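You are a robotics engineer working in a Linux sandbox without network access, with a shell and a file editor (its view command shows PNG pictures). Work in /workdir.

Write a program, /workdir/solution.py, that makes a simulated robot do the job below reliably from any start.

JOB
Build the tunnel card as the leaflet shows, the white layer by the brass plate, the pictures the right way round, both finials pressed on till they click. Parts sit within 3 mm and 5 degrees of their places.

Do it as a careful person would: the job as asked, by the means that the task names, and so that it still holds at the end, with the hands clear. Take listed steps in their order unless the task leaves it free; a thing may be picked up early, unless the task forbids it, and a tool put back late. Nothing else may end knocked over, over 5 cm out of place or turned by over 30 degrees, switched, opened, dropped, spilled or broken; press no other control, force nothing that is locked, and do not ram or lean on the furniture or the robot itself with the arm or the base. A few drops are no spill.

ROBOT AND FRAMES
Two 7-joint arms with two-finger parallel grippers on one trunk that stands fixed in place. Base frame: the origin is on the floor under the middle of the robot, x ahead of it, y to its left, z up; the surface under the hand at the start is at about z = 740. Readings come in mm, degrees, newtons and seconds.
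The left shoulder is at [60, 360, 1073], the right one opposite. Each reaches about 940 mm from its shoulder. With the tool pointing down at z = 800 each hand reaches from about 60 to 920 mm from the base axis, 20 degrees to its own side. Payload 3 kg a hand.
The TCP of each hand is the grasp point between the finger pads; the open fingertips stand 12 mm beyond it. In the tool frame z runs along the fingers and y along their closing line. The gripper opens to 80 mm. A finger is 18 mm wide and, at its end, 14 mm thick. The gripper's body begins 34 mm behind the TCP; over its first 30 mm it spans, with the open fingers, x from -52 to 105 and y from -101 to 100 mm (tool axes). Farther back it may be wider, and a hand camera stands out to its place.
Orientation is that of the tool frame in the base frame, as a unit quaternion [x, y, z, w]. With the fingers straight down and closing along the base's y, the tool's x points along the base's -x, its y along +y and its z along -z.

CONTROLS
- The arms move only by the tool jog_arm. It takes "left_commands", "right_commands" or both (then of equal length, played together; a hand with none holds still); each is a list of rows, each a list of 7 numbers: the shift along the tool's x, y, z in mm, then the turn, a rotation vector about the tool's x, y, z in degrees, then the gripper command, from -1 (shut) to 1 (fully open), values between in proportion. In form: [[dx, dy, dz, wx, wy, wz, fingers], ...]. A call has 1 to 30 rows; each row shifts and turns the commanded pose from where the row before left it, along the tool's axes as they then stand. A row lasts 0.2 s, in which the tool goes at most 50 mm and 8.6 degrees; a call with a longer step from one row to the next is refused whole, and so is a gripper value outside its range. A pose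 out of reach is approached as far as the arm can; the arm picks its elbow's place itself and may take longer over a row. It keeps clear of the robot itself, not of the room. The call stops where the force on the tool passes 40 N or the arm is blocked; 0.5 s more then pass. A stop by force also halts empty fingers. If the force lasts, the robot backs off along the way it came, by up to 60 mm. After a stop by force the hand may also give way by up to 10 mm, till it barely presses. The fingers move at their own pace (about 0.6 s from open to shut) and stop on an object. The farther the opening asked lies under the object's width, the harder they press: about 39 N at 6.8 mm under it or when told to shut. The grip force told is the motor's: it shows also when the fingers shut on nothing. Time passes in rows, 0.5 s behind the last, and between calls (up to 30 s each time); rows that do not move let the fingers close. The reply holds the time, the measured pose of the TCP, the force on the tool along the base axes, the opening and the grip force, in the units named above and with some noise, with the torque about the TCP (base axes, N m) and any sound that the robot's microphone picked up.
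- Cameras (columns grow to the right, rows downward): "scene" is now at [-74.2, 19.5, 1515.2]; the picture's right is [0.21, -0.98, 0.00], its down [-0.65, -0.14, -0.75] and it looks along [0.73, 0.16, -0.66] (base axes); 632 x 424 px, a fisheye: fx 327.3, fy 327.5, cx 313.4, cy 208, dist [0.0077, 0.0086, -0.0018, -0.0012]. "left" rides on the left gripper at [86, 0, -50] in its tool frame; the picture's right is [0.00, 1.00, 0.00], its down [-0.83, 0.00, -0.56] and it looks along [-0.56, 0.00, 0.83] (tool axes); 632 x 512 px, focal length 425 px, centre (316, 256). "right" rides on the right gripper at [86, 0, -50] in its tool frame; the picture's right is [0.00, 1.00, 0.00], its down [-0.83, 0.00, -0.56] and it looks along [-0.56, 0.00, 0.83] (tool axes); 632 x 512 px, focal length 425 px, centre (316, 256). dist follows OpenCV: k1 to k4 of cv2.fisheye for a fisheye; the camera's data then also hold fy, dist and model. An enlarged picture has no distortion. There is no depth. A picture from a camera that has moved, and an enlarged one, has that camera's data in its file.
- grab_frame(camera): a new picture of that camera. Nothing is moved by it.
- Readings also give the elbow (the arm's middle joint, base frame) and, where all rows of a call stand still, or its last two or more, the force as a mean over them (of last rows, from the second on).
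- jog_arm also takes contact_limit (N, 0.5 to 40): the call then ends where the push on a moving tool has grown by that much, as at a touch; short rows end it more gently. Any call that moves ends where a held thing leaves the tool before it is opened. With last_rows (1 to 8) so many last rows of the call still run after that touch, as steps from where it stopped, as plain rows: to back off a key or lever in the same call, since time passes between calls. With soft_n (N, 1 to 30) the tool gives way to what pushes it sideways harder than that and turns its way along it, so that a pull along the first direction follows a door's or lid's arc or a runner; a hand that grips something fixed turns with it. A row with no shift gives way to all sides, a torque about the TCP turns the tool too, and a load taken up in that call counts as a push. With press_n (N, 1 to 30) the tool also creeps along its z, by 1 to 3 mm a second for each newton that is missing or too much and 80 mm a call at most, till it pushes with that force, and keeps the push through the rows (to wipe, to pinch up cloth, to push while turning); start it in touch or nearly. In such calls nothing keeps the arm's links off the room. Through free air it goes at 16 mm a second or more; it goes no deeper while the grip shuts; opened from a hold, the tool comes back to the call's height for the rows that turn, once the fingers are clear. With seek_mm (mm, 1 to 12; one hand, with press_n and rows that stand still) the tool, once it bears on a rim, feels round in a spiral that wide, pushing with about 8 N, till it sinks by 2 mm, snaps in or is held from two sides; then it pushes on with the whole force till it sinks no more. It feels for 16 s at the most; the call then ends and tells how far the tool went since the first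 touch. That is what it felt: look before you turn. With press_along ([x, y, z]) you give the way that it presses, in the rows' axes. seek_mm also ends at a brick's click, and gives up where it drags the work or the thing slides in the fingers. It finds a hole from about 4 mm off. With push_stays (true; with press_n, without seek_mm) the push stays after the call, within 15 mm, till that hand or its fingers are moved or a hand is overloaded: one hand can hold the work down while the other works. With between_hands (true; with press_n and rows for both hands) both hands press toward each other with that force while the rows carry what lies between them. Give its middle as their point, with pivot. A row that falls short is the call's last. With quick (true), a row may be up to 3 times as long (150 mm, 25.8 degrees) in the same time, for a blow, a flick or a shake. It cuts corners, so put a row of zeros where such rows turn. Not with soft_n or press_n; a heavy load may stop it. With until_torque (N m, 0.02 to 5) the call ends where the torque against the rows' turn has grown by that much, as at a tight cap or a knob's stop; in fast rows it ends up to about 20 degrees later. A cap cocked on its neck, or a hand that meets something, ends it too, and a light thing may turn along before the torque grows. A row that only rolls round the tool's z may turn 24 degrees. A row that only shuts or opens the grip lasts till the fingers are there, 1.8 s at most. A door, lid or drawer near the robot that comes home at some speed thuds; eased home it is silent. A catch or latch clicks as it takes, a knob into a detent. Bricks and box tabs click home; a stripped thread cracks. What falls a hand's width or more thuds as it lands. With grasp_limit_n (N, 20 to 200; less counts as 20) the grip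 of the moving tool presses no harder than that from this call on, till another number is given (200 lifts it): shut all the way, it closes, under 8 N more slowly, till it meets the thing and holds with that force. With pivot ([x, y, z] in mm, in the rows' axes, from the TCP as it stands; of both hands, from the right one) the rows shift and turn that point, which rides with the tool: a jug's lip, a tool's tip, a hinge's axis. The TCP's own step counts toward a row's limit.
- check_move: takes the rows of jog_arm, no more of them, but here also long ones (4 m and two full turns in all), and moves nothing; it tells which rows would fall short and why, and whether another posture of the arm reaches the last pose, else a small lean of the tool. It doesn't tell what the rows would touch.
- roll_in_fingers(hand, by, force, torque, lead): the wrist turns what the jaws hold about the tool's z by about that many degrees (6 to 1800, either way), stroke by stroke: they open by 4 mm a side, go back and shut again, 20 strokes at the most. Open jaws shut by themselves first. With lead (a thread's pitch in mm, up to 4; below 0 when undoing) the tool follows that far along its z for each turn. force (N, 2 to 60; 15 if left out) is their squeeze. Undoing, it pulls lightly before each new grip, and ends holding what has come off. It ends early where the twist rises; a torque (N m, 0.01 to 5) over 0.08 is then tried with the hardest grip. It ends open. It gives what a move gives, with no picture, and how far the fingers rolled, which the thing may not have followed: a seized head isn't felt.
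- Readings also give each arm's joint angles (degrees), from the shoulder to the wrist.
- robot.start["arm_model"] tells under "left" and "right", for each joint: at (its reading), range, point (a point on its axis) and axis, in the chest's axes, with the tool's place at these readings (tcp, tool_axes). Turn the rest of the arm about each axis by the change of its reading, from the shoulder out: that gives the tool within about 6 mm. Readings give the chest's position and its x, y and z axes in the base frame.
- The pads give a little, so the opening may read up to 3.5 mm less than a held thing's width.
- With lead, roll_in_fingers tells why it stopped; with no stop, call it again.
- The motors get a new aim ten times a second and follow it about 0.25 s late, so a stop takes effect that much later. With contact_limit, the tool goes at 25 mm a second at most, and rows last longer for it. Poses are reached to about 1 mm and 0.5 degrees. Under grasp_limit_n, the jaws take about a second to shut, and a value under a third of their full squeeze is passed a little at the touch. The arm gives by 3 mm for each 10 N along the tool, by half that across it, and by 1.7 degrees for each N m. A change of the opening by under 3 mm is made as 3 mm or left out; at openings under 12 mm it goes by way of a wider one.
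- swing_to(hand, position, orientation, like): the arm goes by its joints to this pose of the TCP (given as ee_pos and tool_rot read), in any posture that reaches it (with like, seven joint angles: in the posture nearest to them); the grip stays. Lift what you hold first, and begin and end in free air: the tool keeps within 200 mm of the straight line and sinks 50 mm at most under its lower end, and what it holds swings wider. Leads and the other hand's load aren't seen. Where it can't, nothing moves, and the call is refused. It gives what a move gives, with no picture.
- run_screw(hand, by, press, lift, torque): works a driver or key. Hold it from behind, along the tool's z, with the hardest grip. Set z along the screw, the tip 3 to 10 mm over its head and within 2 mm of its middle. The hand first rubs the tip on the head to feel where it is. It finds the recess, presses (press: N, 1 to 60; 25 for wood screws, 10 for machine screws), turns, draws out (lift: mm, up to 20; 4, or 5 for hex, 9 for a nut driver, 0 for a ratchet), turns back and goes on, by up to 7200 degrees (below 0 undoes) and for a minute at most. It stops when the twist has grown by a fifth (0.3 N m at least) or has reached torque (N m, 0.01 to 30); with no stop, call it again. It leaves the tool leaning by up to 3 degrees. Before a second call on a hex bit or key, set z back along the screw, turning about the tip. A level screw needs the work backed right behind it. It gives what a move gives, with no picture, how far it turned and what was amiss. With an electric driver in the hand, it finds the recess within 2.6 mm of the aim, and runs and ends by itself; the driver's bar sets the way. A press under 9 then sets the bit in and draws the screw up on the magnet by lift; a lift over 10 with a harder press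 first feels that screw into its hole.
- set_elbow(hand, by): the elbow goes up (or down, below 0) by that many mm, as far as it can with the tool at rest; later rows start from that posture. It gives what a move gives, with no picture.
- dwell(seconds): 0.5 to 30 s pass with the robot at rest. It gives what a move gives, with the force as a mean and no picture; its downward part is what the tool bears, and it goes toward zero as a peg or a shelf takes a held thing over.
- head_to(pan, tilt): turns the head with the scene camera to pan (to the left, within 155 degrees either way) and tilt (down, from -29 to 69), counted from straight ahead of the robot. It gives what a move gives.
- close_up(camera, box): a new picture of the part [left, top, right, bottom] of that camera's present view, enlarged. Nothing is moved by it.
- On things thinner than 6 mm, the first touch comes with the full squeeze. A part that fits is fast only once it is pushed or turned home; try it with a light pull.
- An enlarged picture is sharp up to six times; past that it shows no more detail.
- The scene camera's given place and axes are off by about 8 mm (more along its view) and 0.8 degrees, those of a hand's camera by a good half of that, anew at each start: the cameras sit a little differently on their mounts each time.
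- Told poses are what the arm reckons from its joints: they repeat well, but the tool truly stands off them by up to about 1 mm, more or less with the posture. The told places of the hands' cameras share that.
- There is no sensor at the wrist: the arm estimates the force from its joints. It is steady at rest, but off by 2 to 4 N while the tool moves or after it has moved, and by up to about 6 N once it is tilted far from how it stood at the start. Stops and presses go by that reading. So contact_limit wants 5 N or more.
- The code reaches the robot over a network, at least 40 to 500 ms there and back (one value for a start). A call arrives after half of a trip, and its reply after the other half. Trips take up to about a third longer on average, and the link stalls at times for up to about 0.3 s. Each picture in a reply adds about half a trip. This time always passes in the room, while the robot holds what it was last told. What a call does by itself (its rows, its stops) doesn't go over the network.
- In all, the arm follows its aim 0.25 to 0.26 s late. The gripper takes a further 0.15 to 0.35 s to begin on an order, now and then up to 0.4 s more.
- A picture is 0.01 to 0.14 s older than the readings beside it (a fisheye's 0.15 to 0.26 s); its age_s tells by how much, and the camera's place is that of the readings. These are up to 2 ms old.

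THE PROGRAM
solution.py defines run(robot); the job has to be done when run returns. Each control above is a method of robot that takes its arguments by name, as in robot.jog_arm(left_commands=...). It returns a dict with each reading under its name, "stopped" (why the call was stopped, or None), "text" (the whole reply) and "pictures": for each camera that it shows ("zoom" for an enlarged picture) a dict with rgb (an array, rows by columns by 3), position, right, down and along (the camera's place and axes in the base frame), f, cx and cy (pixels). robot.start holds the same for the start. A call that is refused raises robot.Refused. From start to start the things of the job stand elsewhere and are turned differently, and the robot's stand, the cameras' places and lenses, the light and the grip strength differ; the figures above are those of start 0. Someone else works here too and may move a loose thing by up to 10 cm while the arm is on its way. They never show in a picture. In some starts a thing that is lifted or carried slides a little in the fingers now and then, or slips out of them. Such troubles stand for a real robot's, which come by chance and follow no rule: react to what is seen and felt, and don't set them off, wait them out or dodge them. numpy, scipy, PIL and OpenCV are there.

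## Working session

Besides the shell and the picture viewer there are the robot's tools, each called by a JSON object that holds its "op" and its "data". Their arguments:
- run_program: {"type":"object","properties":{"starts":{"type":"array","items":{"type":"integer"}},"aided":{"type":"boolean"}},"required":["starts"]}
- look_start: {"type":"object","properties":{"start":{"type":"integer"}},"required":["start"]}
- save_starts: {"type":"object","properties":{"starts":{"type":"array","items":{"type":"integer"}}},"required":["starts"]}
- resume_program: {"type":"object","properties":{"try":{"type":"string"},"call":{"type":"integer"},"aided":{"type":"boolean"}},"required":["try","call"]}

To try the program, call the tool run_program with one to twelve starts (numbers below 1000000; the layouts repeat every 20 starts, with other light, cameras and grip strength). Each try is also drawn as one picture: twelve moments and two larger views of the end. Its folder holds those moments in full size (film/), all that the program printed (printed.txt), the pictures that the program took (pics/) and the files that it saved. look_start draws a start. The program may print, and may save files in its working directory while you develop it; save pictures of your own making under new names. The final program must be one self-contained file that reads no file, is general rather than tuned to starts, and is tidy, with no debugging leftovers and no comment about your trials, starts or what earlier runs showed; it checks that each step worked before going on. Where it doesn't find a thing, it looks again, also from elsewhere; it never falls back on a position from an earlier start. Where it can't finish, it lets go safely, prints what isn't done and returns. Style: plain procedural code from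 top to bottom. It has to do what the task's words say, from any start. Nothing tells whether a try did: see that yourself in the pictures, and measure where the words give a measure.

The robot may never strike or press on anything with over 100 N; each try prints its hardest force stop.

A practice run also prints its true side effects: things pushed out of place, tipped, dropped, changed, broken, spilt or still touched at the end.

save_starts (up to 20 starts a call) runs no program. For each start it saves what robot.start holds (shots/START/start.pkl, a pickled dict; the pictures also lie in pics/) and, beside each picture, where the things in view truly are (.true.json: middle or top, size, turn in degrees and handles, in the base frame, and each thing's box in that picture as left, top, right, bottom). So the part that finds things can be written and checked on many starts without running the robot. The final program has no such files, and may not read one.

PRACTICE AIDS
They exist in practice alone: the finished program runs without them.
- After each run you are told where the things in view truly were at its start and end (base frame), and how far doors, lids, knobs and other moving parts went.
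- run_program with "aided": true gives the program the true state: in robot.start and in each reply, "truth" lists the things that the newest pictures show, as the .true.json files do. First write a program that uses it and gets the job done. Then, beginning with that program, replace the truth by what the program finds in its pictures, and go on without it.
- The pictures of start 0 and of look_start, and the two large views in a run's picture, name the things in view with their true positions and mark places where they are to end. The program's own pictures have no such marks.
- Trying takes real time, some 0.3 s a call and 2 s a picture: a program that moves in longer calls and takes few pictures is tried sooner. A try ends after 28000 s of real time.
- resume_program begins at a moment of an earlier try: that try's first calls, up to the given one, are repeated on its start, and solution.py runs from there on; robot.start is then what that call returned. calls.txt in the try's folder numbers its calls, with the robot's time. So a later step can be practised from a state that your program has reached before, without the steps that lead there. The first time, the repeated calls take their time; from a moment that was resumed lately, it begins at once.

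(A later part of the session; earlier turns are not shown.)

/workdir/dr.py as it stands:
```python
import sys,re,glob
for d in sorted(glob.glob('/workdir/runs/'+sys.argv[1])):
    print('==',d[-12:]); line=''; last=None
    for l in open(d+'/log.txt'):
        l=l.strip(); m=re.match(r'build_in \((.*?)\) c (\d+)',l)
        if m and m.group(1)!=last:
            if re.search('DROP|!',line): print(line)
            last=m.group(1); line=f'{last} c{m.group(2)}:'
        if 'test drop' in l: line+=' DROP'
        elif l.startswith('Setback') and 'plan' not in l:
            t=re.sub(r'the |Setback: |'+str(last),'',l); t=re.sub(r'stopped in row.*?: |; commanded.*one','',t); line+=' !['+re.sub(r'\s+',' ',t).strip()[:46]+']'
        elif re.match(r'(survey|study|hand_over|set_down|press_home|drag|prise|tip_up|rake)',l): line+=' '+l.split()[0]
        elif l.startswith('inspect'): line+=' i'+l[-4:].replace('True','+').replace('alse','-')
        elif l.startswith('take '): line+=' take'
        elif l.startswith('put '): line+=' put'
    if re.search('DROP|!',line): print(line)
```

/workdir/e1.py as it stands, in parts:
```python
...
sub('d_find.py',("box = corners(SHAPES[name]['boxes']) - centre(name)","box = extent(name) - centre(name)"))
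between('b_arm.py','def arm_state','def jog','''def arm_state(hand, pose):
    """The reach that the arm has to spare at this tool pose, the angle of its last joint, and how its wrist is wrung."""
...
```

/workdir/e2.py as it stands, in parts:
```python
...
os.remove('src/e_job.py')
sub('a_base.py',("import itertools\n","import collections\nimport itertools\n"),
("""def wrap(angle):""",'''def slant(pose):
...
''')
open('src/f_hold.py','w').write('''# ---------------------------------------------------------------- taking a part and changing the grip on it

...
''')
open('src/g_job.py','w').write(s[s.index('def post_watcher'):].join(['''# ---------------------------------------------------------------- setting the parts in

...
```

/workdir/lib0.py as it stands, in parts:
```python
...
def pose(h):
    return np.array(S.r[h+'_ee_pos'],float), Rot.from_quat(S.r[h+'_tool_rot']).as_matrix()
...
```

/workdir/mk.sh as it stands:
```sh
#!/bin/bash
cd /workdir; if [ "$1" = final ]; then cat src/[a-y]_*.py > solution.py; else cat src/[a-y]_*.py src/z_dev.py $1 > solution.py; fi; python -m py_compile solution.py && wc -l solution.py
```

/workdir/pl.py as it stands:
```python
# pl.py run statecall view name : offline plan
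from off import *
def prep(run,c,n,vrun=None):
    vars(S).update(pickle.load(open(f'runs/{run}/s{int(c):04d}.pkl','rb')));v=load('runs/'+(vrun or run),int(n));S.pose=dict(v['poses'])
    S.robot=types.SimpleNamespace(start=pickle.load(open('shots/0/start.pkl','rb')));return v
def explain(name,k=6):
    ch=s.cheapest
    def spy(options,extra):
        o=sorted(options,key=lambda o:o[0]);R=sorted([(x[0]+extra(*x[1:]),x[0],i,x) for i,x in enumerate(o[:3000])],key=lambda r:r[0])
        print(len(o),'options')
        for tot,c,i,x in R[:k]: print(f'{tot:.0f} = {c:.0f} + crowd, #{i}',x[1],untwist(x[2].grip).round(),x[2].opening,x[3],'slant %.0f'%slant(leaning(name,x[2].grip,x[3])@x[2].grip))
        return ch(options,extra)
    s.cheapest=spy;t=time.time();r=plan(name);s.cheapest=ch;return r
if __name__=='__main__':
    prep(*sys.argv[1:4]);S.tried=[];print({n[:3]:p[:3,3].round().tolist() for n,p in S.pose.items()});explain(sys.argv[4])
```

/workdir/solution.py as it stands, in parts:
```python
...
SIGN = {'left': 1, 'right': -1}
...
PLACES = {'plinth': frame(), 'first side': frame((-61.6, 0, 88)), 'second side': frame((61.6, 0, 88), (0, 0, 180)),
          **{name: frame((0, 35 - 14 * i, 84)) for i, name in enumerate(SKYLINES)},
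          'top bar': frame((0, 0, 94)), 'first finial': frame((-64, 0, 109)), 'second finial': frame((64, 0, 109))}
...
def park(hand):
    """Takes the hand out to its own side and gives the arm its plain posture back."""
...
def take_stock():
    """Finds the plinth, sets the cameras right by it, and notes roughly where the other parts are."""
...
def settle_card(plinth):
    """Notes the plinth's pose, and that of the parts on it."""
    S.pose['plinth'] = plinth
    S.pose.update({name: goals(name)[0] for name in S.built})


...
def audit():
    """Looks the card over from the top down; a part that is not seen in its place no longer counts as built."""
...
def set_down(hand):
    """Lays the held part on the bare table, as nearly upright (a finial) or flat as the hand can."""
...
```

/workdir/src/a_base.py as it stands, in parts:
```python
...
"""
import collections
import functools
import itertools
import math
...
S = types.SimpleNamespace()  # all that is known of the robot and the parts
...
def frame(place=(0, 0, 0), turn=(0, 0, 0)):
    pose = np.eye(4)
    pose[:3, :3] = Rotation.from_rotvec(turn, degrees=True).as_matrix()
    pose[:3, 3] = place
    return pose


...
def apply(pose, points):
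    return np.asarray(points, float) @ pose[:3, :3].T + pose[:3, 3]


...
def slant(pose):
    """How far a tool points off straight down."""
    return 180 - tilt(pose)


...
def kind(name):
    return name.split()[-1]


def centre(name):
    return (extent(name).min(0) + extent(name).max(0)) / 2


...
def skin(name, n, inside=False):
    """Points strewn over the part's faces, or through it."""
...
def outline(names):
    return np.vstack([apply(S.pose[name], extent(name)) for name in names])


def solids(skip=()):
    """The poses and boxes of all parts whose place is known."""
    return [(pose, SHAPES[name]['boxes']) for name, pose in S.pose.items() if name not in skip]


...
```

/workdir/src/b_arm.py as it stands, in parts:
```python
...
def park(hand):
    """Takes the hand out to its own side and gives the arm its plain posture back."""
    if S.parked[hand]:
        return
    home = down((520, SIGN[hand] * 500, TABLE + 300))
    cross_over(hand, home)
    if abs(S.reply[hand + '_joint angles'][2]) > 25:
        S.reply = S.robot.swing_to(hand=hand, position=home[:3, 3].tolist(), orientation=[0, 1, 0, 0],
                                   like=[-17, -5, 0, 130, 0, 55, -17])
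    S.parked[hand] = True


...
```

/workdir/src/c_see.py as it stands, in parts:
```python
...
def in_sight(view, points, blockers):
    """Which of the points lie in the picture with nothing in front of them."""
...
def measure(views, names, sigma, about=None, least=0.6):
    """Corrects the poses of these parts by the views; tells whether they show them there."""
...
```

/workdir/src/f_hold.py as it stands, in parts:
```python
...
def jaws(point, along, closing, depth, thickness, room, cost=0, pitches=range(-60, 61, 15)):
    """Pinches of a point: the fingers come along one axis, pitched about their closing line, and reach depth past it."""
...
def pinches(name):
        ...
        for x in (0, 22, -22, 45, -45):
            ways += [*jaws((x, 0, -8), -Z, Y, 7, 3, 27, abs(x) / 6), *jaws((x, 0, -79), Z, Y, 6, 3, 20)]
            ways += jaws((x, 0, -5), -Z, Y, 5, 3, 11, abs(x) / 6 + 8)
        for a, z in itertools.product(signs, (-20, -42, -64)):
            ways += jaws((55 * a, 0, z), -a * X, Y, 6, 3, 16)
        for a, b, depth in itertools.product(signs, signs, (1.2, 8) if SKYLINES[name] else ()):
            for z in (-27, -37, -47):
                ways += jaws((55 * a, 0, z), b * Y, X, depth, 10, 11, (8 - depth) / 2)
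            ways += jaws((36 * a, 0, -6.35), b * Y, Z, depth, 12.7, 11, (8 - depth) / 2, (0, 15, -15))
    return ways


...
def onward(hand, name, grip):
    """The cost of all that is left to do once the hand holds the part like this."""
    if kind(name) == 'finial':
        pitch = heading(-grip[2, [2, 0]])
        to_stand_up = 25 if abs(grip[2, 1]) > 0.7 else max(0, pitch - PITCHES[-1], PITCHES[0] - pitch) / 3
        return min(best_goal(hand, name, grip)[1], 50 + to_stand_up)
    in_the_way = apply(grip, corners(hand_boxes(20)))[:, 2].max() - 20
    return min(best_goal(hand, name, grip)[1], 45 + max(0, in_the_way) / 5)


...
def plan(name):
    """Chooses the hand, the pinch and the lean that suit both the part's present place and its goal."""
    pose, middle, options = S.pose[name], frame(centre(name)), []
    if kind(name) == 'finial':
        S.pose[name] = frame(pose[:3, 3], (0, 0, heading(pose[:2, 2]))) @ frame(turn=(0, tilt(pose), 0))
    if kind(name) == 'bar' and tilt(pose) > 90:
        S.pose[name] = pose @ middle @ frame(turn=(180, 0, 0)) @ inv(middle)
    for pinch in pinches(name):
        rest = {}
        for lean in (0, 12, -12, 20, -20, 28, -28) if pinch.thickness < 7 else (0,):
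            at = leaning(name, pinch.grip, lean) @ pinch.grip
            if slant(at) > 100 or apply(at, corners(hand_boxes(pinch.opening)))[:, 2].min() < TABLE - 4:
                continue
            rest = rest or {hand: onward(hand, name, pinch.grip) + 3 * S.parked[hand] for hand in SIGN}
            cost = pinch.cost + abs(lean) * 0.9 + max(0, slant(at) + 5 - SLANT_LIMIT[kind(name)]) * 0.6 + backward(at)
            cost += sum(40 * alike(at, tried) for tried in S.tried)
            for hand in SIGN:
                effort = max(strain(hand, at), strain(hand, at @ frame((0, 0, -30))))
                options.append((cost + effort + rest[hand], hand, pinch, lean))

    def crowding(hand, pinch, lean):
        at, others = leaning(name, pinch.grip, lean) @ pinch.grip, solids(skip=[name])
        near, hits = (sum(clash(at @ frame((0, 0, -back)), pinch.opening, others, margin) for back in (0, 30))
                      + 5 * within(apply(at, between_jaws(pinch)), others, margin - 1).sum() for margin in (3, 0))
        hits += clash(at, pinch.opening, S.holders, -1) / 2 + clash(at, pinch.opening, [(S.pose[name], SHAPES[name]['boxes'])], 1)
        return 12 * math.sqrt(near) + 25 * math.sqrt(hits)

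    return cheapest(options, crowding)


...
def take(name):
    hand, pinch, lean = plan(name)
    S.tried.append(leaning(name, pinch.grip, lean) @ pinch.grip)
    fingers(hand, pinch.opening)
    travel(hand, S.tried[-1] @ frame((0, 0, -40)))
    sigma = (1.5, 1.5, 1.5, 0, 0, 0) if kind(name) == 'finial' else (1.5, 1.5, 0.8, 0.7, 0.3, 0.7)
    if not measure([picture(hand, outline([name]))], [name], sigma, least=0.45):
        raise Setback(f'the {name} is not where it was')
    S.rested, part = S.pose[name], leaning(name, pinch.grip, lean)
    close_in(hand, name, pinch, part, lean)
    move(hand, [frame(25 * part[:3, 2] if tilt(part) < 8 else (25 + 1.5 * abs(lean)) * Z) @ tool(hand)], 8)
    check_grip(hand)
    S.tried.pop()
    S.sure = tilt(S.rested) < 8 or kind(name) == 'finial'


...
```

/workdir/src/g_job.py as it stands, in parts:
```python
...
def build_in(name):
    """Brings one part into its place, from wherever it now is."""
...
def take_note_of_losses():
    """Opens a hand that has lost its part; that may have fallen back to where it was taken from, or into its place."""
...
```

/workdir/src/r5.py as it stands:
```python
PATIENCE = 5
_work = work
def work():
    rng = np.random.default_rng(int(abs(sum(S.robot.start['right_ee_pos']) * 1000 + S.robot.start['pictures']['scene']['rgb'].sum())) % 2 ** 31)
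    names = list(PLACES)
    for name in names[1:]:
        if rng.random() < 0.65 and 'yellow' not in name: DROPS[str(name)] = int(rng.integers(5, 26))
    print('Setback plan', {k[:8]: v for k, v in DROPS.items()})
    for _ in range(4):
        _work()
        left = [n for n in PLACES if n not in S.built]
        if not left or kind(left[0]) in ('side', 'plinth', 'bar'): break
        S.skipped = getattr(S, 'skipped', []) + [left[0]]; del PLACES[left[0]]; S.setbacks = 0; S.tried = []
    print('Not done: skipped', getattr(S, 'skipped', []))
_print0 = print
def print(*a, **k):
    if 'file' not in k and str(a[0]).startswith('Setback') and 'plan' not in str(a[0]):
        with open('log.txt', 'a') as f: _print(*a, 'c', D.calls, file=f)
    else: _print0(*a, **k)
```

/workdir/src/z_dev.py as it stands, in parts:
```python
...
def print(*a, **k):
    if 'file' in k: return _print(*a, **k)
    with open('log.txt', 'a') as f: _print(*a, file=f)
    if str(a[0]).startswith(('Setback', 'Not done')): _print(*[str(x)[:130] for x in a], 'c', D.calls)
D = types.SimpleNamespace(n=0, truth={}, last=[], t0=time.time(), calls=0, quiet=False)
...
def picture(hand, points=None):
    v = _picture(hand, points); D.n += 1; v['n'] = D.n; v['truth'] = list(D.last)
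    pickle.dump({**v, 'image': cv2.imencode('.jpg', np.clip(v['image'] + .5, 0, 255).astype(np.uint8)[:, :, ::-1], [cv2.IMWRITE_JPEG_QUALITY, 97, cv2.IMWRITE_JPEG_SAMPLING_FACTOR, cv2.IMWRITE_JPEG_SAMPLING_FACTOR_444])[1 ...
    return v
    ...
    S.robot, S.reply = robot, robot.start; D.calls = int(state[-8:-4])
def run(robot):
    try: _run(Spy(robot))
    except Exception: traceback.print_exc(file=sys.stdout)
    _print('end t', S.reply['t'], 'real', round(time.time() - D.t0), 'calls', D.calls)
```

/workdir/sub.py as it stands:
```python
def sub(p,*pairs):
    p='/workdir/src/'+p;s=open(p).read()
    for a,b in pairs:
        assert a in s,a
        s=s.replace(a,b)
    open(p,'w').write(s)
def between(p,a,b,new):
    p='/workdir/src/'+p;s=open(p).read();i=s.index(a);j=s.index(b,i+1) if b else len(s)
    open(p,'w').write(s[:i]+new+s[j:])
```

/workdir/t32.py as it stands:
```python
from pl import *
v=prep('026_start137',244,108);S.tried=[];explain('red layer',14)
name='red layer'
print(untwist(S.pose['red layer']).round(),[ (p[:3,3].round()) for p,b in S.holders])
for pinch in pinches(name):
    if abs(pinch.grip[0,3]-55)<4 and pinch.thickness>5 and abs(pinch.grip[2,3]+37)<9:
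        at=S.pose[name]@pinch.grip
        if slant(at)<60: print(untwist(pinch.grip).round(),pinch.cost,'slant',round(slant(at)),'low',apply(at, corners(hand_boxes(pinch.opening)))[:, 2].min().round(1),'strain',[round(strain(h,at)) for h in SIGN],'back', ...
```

```bash
cd /workdir; python dr.py '026*' | cut -c1-250 | head -70
```

```text
== 026_start133
first side c36: i+ take put DROP ![right arm stopped: held thing left tool c 49] survey i+ take put
purple layer c155: i+ take put DROP ![left arm stopped: held thing left tool c 169] survey i+ take study put
red layer c231: i+ take put DROP ![left arm stopped: held thing left tool c 244] survey i+ take study put
blue layer c305: i+ take put DROP ![left arm stopped: held thing left tool c 318] survey i+ take study hand_over hand_over put
green layer c404: i+ take put DROP ![left arm stopped: held thing left tool c 417] survey i+ take study hand_over put
white layer c493: i+ take put DROP ![left arm stopped: held thing left tool c 506] survey i+ take study hand_over put
first finial c608: i+ take put DROP ![right arm stopped: held thing left tool c 626] i- survey i+ take set_down i+ take set_down i+ take ![is not where it was c 692] i- survey i+ take set_down ![right arm stopped: held thing left tool c 737] survey i
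second finial c791: i+ take put ![did not click c 819] i+ press_home i+
== 026_start134
first side c37: i+ take put DROP ![right arm stopped: held thing left tool c 51] i- survey i+ take study hand_over put ![did not go in c 114] study put
second side c146: i+ take put DROP ![right arm stopped: held thing left tool c 160] i+
purple layer c198: i+ take put DROP ![left arm stopped: held thing left tool c 212] i- survey i+ take study put
white layer c365: i+ take put DROP ![left arm stopped: held thing left tool c 379] i+ take put
top bar c415: i+ take put DROP ![right arm stopped: held thing left tool c 429] i+ take put
first finial c464: i+ take put DROP ![right arm stopped: held thing left tool c 477] survey i+ take put
second finial c532: i+ take put DROP ![right arm stopped: held thing left tool c 545] i+ take put
== 026_start135
first side c36: i+ take put DROP ![right arm stopped: held thing left tool c 49] i- survey i+ take study hand_over put
second side c129: i+ take put DROP ![right arm stopped: held thing left tool c 145] i- survey i+ take study put ![did not go in c 198] study put
purple layer c260: i+ take put DROP ![left arm stopped: held thing left tool c 274] survey i+ take study hand_over hand_over put
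red layer c363: i+ take put DROP ![left arm stopped: held thing left tool c 380] i+
blue layer c393: i+ take put DROP ![left arm stopped: held thing left tool c 406] i- survey i+ take study put
top bar c523: i+ take put DROP ![right arm stopped: held thing left tool c 538] survey i+ take study put
first finial c602: i+ take put DROP ![left arm stopped: held thing left tool c 615] i- survey i+ take ![fingers did not get hold of c 655] i+ take set_down i+ take ![fingers did not get hold of c 690] i+ take set_down i+ take put
== 026_start136
second side c62: i+ take put DROP ![right arm stopped: held thing left tool c 76] survey i+ take study hand_over put
purple layer c175: i+ take put DROP ![left arm stopped: held thing left tool c 189] i- survey i+ take study hand_over put
red layer c267: i+ take put ![is not seen in its place c 292] i+
green layer c331: i+ take put DROP ![left arm stopped: held thing left tool c 349] i+
first finial c414: i+ take put DROP ![right arm stopped: held thing left tool c 428] survey i+ take put
second finial c484: i- survey i+ take put DROP ![right arm stopped: held thing left tool c 521] survey i+ take set_down i+ take put
== 026_start137
first side c36: i+ take put DROP ![right arm stopped: held thing left tool c 50] i+ take put ![did not go in c 71] study put
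second side c103: i+ take put DROP ![right arm stopped: held thing left tool c 117] survey i+ take study hand_over put
red layer c244: i+ take put DROP ![left arm stopped: held thing left tool c 258] i- survey i+ take ![fingers did not get hold of c 298] i+ take ![fingers did not get hold of c 317] i+ take ![fingers did not get hold of c 330] survey i+ take ![fingers
blue layer c381: i+ take put DROP ![left arm stopped: held thing left tool c 394] survey i+ take study hand_over ![it found no way there; nothing moved c 435] ![it found no way there; nothing moved c 437] study ![it found no way there; nothing moved 
green layer c485: i+ take put DROP ![left arm stopped: held thing left tool c 500] i- survey i+ take study hand_over put
white layer c577: i+ take put DROP ![left arm stopped: held thing left tool c 591] i- survey i+ take ![fingers did not get hold of c 630] i+ take ![fingers did not get hold of c 649] i+ take study ![left arm stopped: held thing left tool c 661] surve
top bar c741: i+ take put DROP ![right arm stopped: held thing left tool c 755] survey i+ take put
second finial c838: i+ take put DROP ![right arm stopped: held thing left tool c 852] survey i+ take ![is not where it was c 881] i+ take ![is not where it was c 899] i+ take ![is not where it was c 906] survey i+ take ![is not where it was c 933] i+
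== 026_start138
first side c37: i+ take put DROP ![left arm stopped: held thing left tool c 51] i- survey i+ take study hand_over hand_over put
blue layer c250: i+ take put DROP ![left arm stopped: held thing left tool c 268] i+
white layer c306: i+ take put DROP ![left arm stopped: held thing left tool c 320] i+
top bar c332: i+ take put DROP ![right arm stopped: held thing left tool c 347] survey i+ take put
first finial c403: i+ take put DROP ![left arm stopped: held thing left tool c 416] i- survey i+ take set_down i+ take put
```

```bash
cd /workdir; python - <<'E'
from sub import *
sub('b_arm.py',("""    if abs(S.reply[hand + '_joint angles'][2]) > 25:
        S.reply = S.robot.swing_to(hand=hand, position=home[:3, 3].tolist(), orientation=[0, 1, 0, 0],
                                   like=[-17, -5, 0, 130, 0, 55, -17])
""","""    for _ in range(6):
        if abs(S.reply[hand + '_joint angles'][2]) > 25:
            with contextlib.suppress(S.robot.Refused):
                S.reply = S.robot.swing_to(hand=hand, position=home[:3, 3].tolist(), orientation=[0, 1, 0, 0],
                                           like=[-17, -5, 0, 130, 0, 55, -17])
"""))
sub('a_base.py',("import collections\n","import collections\nimport contextlib\n"))
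sub('f_hold.py',("""            ways += jaws((36 * a, 0, -6.35), b * Y, Z, depth, 12.7, 11, (8 - depth) / 2, (0, 15, -15))
""","""            for x in (12, 36):
                ways += jaws((x * a, 0, -6.35), b * Y, Z, depth, 12.7, 11, (8 - depth) / 2, (0, 15, -15))
"""),("""        for lean in (0, 12, -12, 20, -20, 28, -28) if pinch.thickness < 7 else (0,):
""","""        for lean in (0, 12, -12, 20, -20, 28, -28) if pinch.thickness < 7 else (0, 8, -8) if kind(name) == 'layer' else (0,):
"""))
E
./mk.sh final; python t32.py | head -16
cat > t33.py <<'E'
from pl import *
v=prep('026_start133',608,243);S.tried=[]
name='first finial'
ch=s.cheapest
for xy in ((480,-120),(420,-180),(500,0),(580,150)):
  out=[]
  for yaw in range(0,360,30):
    S.pose[name]=frame((*xy,748),(0,0,yaw))@frame(turn=(0,90,0))@frame(-centre(name))
    S.pose={name:S.pose[name],'plinth':S.pose['plinth']};S.holders=[]
    def spy(options,extra):
        r=[o for o in options if abs(o[2].grip[2,1])<0.7];a=[o for o in options if abs(o[2].grip[2,1])>0.7]
        f=lambda O:min([(o[0]+extra(*o[1:]),slant(S.pose[name]@o[2].grip)) for o in sorted(O,key=lambda o:o[0])[:40]])
        out.append('%d(%d)/%d'%(*f(r),f(a)[0]));return None
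    s.cheapest=spy;plan(name)
  print(xy,*out)
E
python t33.py
```

```text
1541 solution.py
714 options
56 = 56 + crowd, #58 left [ 55. -11. -37. -69.  69.  69.] 21 8 slant 2
56 = 56 + crowd, #61 left [ 55. -11. -47. -69.  69.  69.] 21 8 slant 2
57 = 57 + crowd, #68 left [ 55. -11. -27. -69.  69.  69.] 21 8 slant 2
62 = 62 + crowd, #152 left [ 55. -11. -47. -69. -69. -69.] 21 -8 slant 2
64 = 64 + crowd, #208 right [ 55. -11. -47. -69.  69.  69.] 21 8 slant 2
64 = 64 + crowd, #210 left [ 55. -11. -37. -69. -69. -69.] 21 -8 slant 2
66 = 66 + crowd, #250 left [ 55. -11. -27. -69. -69. -69.] 21 -8 slant 2
71 = 71 + crowd, #369 left [ 12. -11.  -6.   0. 127. 127.] 23.7 -8 slant 13
71 = 71 + crowd, #373 left [-12. -11.  -6.   0. 127. 127.] 23.7 -8 slant 13
71 = 71 + crowd, #374 right [-12. -11.  -6.   0. 127. 127.] 23.7 -8 slant 13
71 = 71 + crowd, #375 left [-12. -11.  -6. -90.  -0.  -0.] 23.7 8 slant 13
71 = 71 + crowd, #376 right [-12. -11.  -6. -90.  -0.  -0.] 23.7 8 slant 13
71 = 71 + crowd, #384 left [ 12. -11.  -6. -90.  -0.  -0.] 23.7 8 slant 13
73 = 73 + crowd, #414 left [  9. -10.  -6.  16. 119. 119.] 23.7 -8 slant 10
[688.  90. 752. -89.  13.   3.] [array([ 743., -136.,  848.]), array([ 751., -216.,  848.]), array([578., 172., 833.]), array([705., 163., 832.]), array([494., 178., 833.]), array([620., 169., 832.]), array([539., 176., 833.]), array([658., 166., 833.]), array([ 601., -190.,  762.])]
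(480, -120) 76(10)/75 76(10)/75 76(10)/75 76(10)/75 76(10)/75 76(10)/75 76(10)/75 76(10)/75 76(10)/75 76(10)/75 76(10)/75 76(10)/75
(420, -180) 76(10)/75 76(10)/75 76(10)/75 76(10)/75 76(10)/75 76(10)/75 76(10)/75 76(10)/75 76(10)/75 76(10)/75 76(10)/75 76(10)/75
(500, 0) 267(10)/75 236(9)/80 105(0)/167 76(10)/269 81(0)/234 171(9)/105 262(14)/75 245(10)/79 134(39)/151 76(10)/250 81(0)/210 185(39)/101
(580, 150) 514(14)/283 526(30)/378 440(39)/488 397(39)/557 446(39)/486 517(14)/377 525(14)/257 493(14)/395 402(40)/507 298(40)/595 401(30)/511 481(14)/390
```

```bash
cd /workdir; cat > t34.py <<'E'
import glob,re,numpy as np
from scipy.spatial.transform import Rotation
for f in sorted(glob.glob('runs/02[0-9]*/log.txt')+glob.glob('runs/01[89]*/log.txt')):
    L=open(f).read().split('\n');plan=None
    for i,l in enumerate(L):
        if 'plan (' in l and 'finial' in l: plan=l; t0=re.search(r'tilt (\d+)/(\d+)',L[i+1])
        if 'set_down' in l and plan:
            g=np.array(re.search(r'\(\[(.*?)\]',plan).group(1).split(),float);R=Rotation.from_rotvec(g[3:],degrees=True).as_matrix()
            pitch=np.degrees(np.arctan2(-R[2,0],-R[2,2]))
            nxt=next((m.group(2) for x in L[i+1:i+30] if (m:=re.search(r'finial.*tilt (\d+)/(\d+)',x))),None)
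            print(f[5:17],'before',t0 and t0.group(2),'axial' if abs(R[2,1])>.7 else 'pitch %d'%round(pitch),'after',nxt, 'STOP' if 'stopped' in L[i+1] and 'left the' in L[i+1] else '');plan=None
E
python t34.py
```

```text
021_start108 before 180 pitch -170 after 90 
021_start115 before 180 pitch 130 after 90 
021_start115 before 90 pitch 50 after 0 
024_start122 before 0 pitch 20 after 0 
024_start122 before 0 pitch 0 after None 
024_start123 before 90 pitch -80 after 0 
024_start123 before 0 pitch -60 after 0 
024_start132 before 180 pitch 160 after 0 
024_start132 before 90 pitch -80 after 0 
024_start132 before 0 pitch 0 after 0 
025_start121 before 90 axial after 0 
026_start133 before 180 pitch -170 after 90 
026_start133 before 90 axial after 90 
026_start133 before 90 axial after 0 
026_start135 before 124 pitch -140 after 90 
026_start135 before 90 pitch -80 after 0 
026_start136 before 0 pitch -40 after 0 
026_start138 before 90 pitch -80 after 0 
```

```bash
cd /workdir; python - <<'E'
from sub import *
sub('f_hold.py',("to_stand_up = 25 if","to_stand_up = 45 if"),
("""    if not measure([picture(hand, outline([name]))], [name], sigma, least=0.45):
        raise""","""    view = picture(hand, outline([name]))
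    shown = in_sight(view, apply(S.pose[name], skin(name, 40)), solids(skip=[name])).mean()
    if not measure([view], [name], sigma, least=0.45) and shown > 0.25:
        raise"""))
E
grep -n "c 819" -B16 -A22 runs/026_start133/log.txt | cut -c1-200; awk '$2>=805 && $2<=822' runs/026_start133/jog.txt | cut -c1-200;  grep -n "c 292" -B14 -A16 runs/026_start136/log.txt | cut -c1-200
```

```text
763-    v[288] plinth++++++++++ 0.83/[364] d [-0.4 -0.1 -0.1 -0.   0.  -0.3] vs [0.2 1.2 1.3] tilt 0/0 yaw 9/10
764-    v[289] plinth++++++++++ 0.89/[308] d [ 0.1 -0.3 -0.6  0.   0.1  0.2] vs [0.4 1.  0.6] tilt 0/0 yaw 10/10
765-    v[288, 289] second finial 1.00/[23, 8] d [-0.9  0.1 -0.5 -0.   1.1 -0. ] vs [ 0.5 -0.3 -0.3] tilt 1/0 yaw 10/41
766-    v[290] plinth++++++++++ 0.71/[452] d [ 0.2 -0.2 -0.1  0.  -0.  -0. ] vs [0.5 1.1 1.2] tilt 0/0 yaw 9/10
767-    v[291] plinth++++++++++ 0.84/[321] d [-0.2 -0.2 -0.7  0.   0.1  0.2] vs [0.3 0.9 0.5] tilt 0/0 yaw 10/10
768-    v[290, 291] second finial 1.00/[22, 8] d [-0.3 -0.1  0.2  0.   0.2 -0. ] vs [ 0.4  0.  -0.7] tilt 0/1 yaw 10/41
769-  press_till_click (right) c 811 t 1803.2
770-    v[292] plinth++++++++++ 0.67/[524] d [ 2.1 -0.1 -0.1  0.  -0.   0.2] vs [2.5 1.4 1. ] tilt 0/0 yaw 10/10
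771-    v[293] plinth++++++++++ 0.76/[314] d [-0.6  0.2 -0.   0.   0.   0.4] vs [1.9 1.4 1. ] tilt 0/0 yaw 10/10
772-    v[292, 293] second finial 0.95/[22, 7] d [-0.1 -0.1 -1.3  0.   1.4 -0. ] vs [ 0.7 -0.2 -0.9] tilt 1/0 yaw 9/40
773-    misfit (second finial) -> (0.59 1.22 0.36)
774-    misfit (second finial) -> (0.59 1.22 0.36)
775-    v[294] plinth++++++++++ 0.76/[334] d [-2.4  0.  -0.  -0.  -0.   0.1] vs [0.2 1.  1. ] tilt 0/0 yaw 10/10
776-    v[295] plinth++++++++++ 0.85/[330] d [0.2 0.4 0.  0.1 0.  0. ] vs [0.3 1.4 1. ] tilt 0/0 yaw 10/10
777-    v[294, 295] second finial 0.93/[30, 28] d [-1.7  0.2  1.1  0.2  0.5  0. ] vs [ 0.7  0.1 -1.1] tilt 0/0 yaw 10/40
778-    misfit (second finial) -> (0.67 1.10 0.14)
779:Setback: the second finial did not click c 819
780:  build_in (second finial) c 819 t 1814.7
781-    v[296, 297] second finial 0.98/[28, 28] d [ 0.8  0.8  1.9 -0.1 -0.   0. ] vs [ 0.8  0.9 -0.3] tilt 0/0 yaw 10/40
782-    v[296, 297] second finial 0.42/[30, 30] d [ 0.3 -0.3  1.   0.  -0.   0. ] vs [ 0.4  0.3 -3.2] tilt 180/0 yaw 10/40
783-    ratings (second finial [596.8  94.9 870.9  -0.1  -0.1   9.8] (v296 v297) 0.70) -> (1.00 1.00)
784-    inspect (second finial) -> True
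785-    misfit (second finial) -> (1.14 1.85 0.06)
786-    misfit (second finial) -> (1.14 1.85 0.06)
787-  press_home (second finial) c 824 t 1832.0
788-    misfit (second finial) -> (1.14 1.85 0.06)
789-  press_till_click (left) c 827 t 1841.8
790-    [heard] heard: snap c 828
791-    v[298, 299] second finial 1.00/[30, 28] d [0.9 0.  0.5 0.  0.2 0. ] vs [ 1.1  0.2 -0.7] tilt 0/0 yaw 10/40
792-    v[298, 299] second finial 0.53/[30, 30] d [ 0.9  0.1  1.9 -0.1  0.3 -0. ] vs [ 1.1  0.1 -3.1] tilt 180/0 yaw 10/40
793-    ratings (second finial [597.1  94.2 869.6  -0.1   0.1   9.8] (v298 v299) 0.70) -> (1.00 1.00)
794-    inspect (second finial) -> True
795-    misfit (second finial) -> (0.97 0.50 0.04)
796-  audit () c 833 t 1853.1
797-    v[300, 301, 302] plinth+++++++++++ 0.92/[374, 387, 380] d [ 0.5  0.5  0.2  0.   0.  -0.1] vs [0.6 1.5 1.2] tilt 0/0 yaw 10/10
798-    v[300] plinth+++++++++++ 0.96/[373] d [-0.  -0.1 -0.1  0.   0.   0. ] vs [0.6 1.5 1.1] tilt 0/0 yaw 10/10
799-    v[301] plinth+++++++++++ 0.91/[388] d [ 0.   0.  -0.   0.   0.   0.1] vs [0.6 1.6 1.2] tilt 0/0 yaw 10/10
800-    v[302] plinth+++++++++++ 0.93/[380] d [-0.  -0.   0.2 -0.  -0.  -0.1] vs [0.6 1.5 1.4] tilt 0/0 yaw 10/10
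801-    v[300, 301, 302] second finial 0.96/[28, 28, 28] d [ 0.3 -0.2  0.2 -0.1 -0.3 -0. ] vs [ 0.9  0.3 -0.7] tilt 0/0 yaw 10/40
802-    misfit (second finial) -> (0.36 0.23 0.12)
left 805 14 [ 463.6  346.4 1029.1   97.1  124.6  -21.9] [ 15. -25. -21. 152.  22.  49. -95.] 390 [ 1.2 -1.5 -0.5] 80.0 None
right 808 5 [594.6  94.6 882.1  30.  166.1  -3.2] [ 23.  40.  23.  94. -34.  48.  83.] 123 [-1.  -1.8  0. ] 15.4 None
right 811 10 [595.3  94.1 868.8  30.7 165.9  -3.2] [ 23.  41.  22.  94. -34.  47.  84.] 123 [-0.9 -1.   4.7] 15.4 None
right 812 12 [596.4  94.9 867.7  30.7 165.8  -3.1] [ 23.  41.  22.  93. -34.  47.  84.] 122 [-1.2 -3.5 19.9] 15.4 None
right 813 12 [597.2  95.3 867.6  30.7 165.7  -3. ] [ 24.  41.  22.  93. -34.  47.  84.] 122 [-1.8 -6.1 28.7] 15.4 None
right 816 4 [597.3  95.4 868.   30.7 165.7  -3.2] [ 24.  41.  22.  93. -34.  47.  84.] 121 [-0.4 -0.8 -0.3] 26.2 None
right 817 5 [595.   94.2 920.6  30.7 165.8  -3.1] [ 23.  36.  23.  94. -31.  51.  82.] 122 [ 0.1 -0.2 -0.2] 26.2 None
right 820 20 [ 521.  -499.7 1042.9   -0.2 -179.7    0.4] [-19.  -9.   2. 134.   0.  56. -17.] 286 [0.5 0.  2. ] 26.2 None
left 821 22 [ 570.6   41.1 1015.8  -94.4  151.8    1.6] [  2.  15.  32. 110. -11.  58. 103.] 182 [ 0.6 -1.4 -0.5] 80.0 None
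256-    v[105] plinth++++ 0.92/[240] d [-0.6 -0.2 -1.1  0.  -0.   0. ] vs [ 0.3 -1.7  0.3] tilt 0/0 yaw 180/-180
257-    v[104, 105] red layer 0.77/[26, 82] d [-0.1  0.4 -0.4  0.7 -0.1  0.9] vs [-0.4 -1.   0.5] tilt 1/0 yaw 179/180
258-    v[106] plinth++++ 0.93/[317] d [ 0.2 -0.  -0.   0.  -0.   0. ] vs [-0.6 -1.9  1.5] tilt 0/0 yaw 180/-180
259-    v[107] plinth++++ 0.91/[200] d [-0.9 -0.2 -1.1  0.  -0.   0.1] vs [ 0.3 -1.7  0.3] tilt 0/0 yaw 180/-180
260-    v[106, 107] red layer 0.81/[26, 85] d [-0.3 -0.1 -0.3  0.1  0.  -0. ] vs [-1.2 -1.   0.4] tilt 0/0 yaw 180/-180
261-    v[108] plinth++++ 0.87/[277] d [-0.3  0.1  0.1 -0.  -0.   0.1] vs [-0.3 -2.   1.6] tilt 0/0 yaw 180/-180
262-    v[109] plinth++++ 0.93/[240] d [-0.6 -0.3 -1.2  0.  -0.   0.1] vs [ 0.3 -1.7  0.3] tilt 0/0 yaw 180/-180
263-    v[108, 109] red layer 0.77/[15, 16] d [0.4 0.1 0.3 0.  0.2 0. ] vs [-0.5 -1.4  0.4] tilt 0/0 yaw 180/-179
264-    misfit (red layer) -> (0.59 17.79 0.28)
265-    misfit (red layer) -> (0.59 17.79 0.28)
266-    v[110] plinth++++ 0.90/[360] d [ 0.  -0.1 -0.1 -0.   0.  -0.1] vs [-0.3 -1.9  1.5] tilt 0/0 yaw 180/-180
267-    v[111] plinth++++ 0.92/[306] d [-0.5 -0.3 -1.2  0.  -0.   0.1] vs [ 0.2 -1.6  0.3] tilt 0/0 yaw 180/-180
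268-    v[110, 111] red layer 1.00/[20, 10] d [-0.1  0.4 -8.2  0.   0.2 -0.1] vs [-1.  -1.5 -7.7] tilt 0/0 yaw 180/-180
269-    misfit (red layer) -> (0.51 -8.18 0.15)
270:Setback: the red layer is not seen in its place c 292
271:  build_in (red layer) c 292 t 625.9
272-    v[112, 113] red layer 0.73/[138, 101] d [-0.8 -0.5  0.6  0.1 -0.   0.1] vs [-0.4 -0.5  1.1] tilt 0/0 yaw 180/-180
273-    v[112, 113] red layer 0.64/[135, 99] d [ 0.7  0.4  0.5 -0.1 -0.1  0.2] vs [-0.6 -0.6  1. ] tilt 0/0 yaw 0/-180
274-    ratings (red layer [569.7  35.6 845.1   0.2   0.  179.9] (v112 v113) 0.70) -> (0.99 0.95)
275-    inspect (red layer) -> True
276-    misfit (red layer) -> (1.02 0.56 0.10)
277-    misfit (red layer) -> (1.02 0.56 0.10)
278-  audit () c 297 t 636.5
279-    v[114, 115, 116] plinth+++++ 0.90/[359, 487, 365] d [ 0.5 -0.6 -0.  -0.   0.  -0. ] vs [-0.8 -1.4  1.5] tilt 0/0 yaw 180/-180
280-    v[114] plinth+++++ 0.94/[359] d [-0.  -0.  -0.3  0.  -0.  -0.1] vs [-0.8 -1.4  1.2] tilt 0/0 yaw 180/-180
281-    v[115] plinth+++++ 0.88/[488] d [-0.  -0.   0.2 -0.  -0.   0.1] vs [-0.8 -1.4  1.7] tilt 0/0 yaw 180/-180
282-    v[116] plinth+++++ 0.94/[363] d [-0.2 -0.1 -0.6  0.   0.  -0. ] vs [-0.6 -1.2  0.9] tilt 0/0 yaw 180/-180
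283-    v[114, 115, 116] red layer 0.95/[51, 98, 32] d [-0.6  0.3  0.1  0.2  0.  -0. ] vs [-1.1 -0.8  0.6] tilt 0/0 yaw 180/-180
284-    misfit (red layer) -> (0.68 0.08 0.16)
285-    v[114, 115, 116] purple layer 0.89/[39, 55, 37] d [-0.3 -0.3  0.1 -0.2 -0.   0.2] vs [-1.6 -0.9  0.5] tilt 0/0 yaw -180/-179
286-    misfit (purple layer) -> (0.43 0.09 0.29)
287-    v[114, 115, 116] yellow layer 0.99/[21, 32, 46] d [ 0.5  0.1  0.3  0.2 -0.   0. ] vs [-1.3 -0.6  0.7] tilt 0/0 yaw 180/-180
```

```bash
cd /workdir; python - <<'E'
s=open('src/g_job.py').read()
i=s.index('def run(robot):')
s=s[:i]+'''def work():
    """Builds part after part, looking the card over after trouble and at the end; tells whether it is complete."""
    troubled = False
    for _ in range(60):
        name = next((name for name in PLACES if name not in S.built), None)
        try:
            if S.setbacks:
                take_note_of_losses()
            if not S.built:
                take_stock()
            elif not name or (troubled and S.setbacks in (0, 2, 5)):
                audit()
                troubled = False
                if len(S.built) == len(PLACES):
                    return True
                continue
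            else:
                build_in(name)
                S.built.append(name)
                settle_card(S.pose['plinth'])
            S.setbacks, S.searches, S.tried = 0, 0, []
        except (Setback, S.robot.Refused) as trouble:
            print('Setback:', trouble)
            S.setbacks, S.sure, troubled = S.setbacks + 1, False, bool(S.built)
            if S.setbacks > PATIENCE:
                break
    return False


def stand_clear():
    """Lays down whatever is still held and takes both hands away from the card."""
    for hand in [*SIGN] * 2:
        try:
            take_note_of_losses()
            if S.held[hand]:
                set_down(hand)
            park(hand)
        except (Setback, S.robot.Refused) as trouble:
            print('Setback:', trouble)


def run(robot):
    S.robot, S.reply, S.rng = robot, robot.start, np.random.default_rng(0)
    S.grip, S.mount_error = {hand: 1.0 for hand in SIGN}, {hand: np.eye(4) for hand in SIGN}
    S.parked, S.held = {hand: False for hand in SIGN}, {hand: None for hand in SIGN}
    S.hold, S.thickness, S.pose, S.table_colour, S.hints = {}, {}, {}, {}, collections.defaultdict(list)
    S.built, S.tried, S.clicked, S.setbacks, S.searches = [], [], False, 0, 0
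    complete = work()
    stand_clear()
    missing = [name for name in list(PLACES)[1:] if name not in S.built] or ['the last look over the card']
    print('The card is built.' if complete else 'Not done: ' + ', '.join(missing))
'''
open('src/g_job.py','w').write(s)
s=open('src/r5.py').read()
s=s.replace("        _work()\n","        ok = _work(); stand_clear()\n").replace("    print('Not done: skipped', getattr(S, 'skipped', []))\n","    print('Not done: skipped', getattr(S, 'skipped', []))\n    return ok\n")
open('src/r5.py','w').write(s)
s=open('src/z_dev.py').read()
s=s.replace("('Setback', 'Not done')","('Setback', 'Not done', 'The card')")
open('src/z_dev.py','w').write(s)
E
cat rs.sh; ./mk.sh final; awk 'length>135' solution.py | wc -l; python -m pyflakes solution.py; cp -r src bak/src_0535
```

```text
#!/bin/bash
# rs.sh run call [more python]: resume at a saved state, finish that part only
cd /workdir; cat > src/r7.py <<P
PATIENCE = ${PAT:-5}
def _run(robot):
    resumed(robot, '/workdir/runs/$1/s$(printf %04d $2).pkl')
    names = list(PLACES); todo = ${TODO:-None} or next(n for n in names if n not in S.built and n not in getattr(S, 'skipped', []))
    for n in names:
        if n not in S.built and n != todo: del PLACES[n]
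    ${3:-pass}
    work()
P
./mk.sh src/r7.py
1551 solution.py
1
python3.13: No module named pyflakes
```

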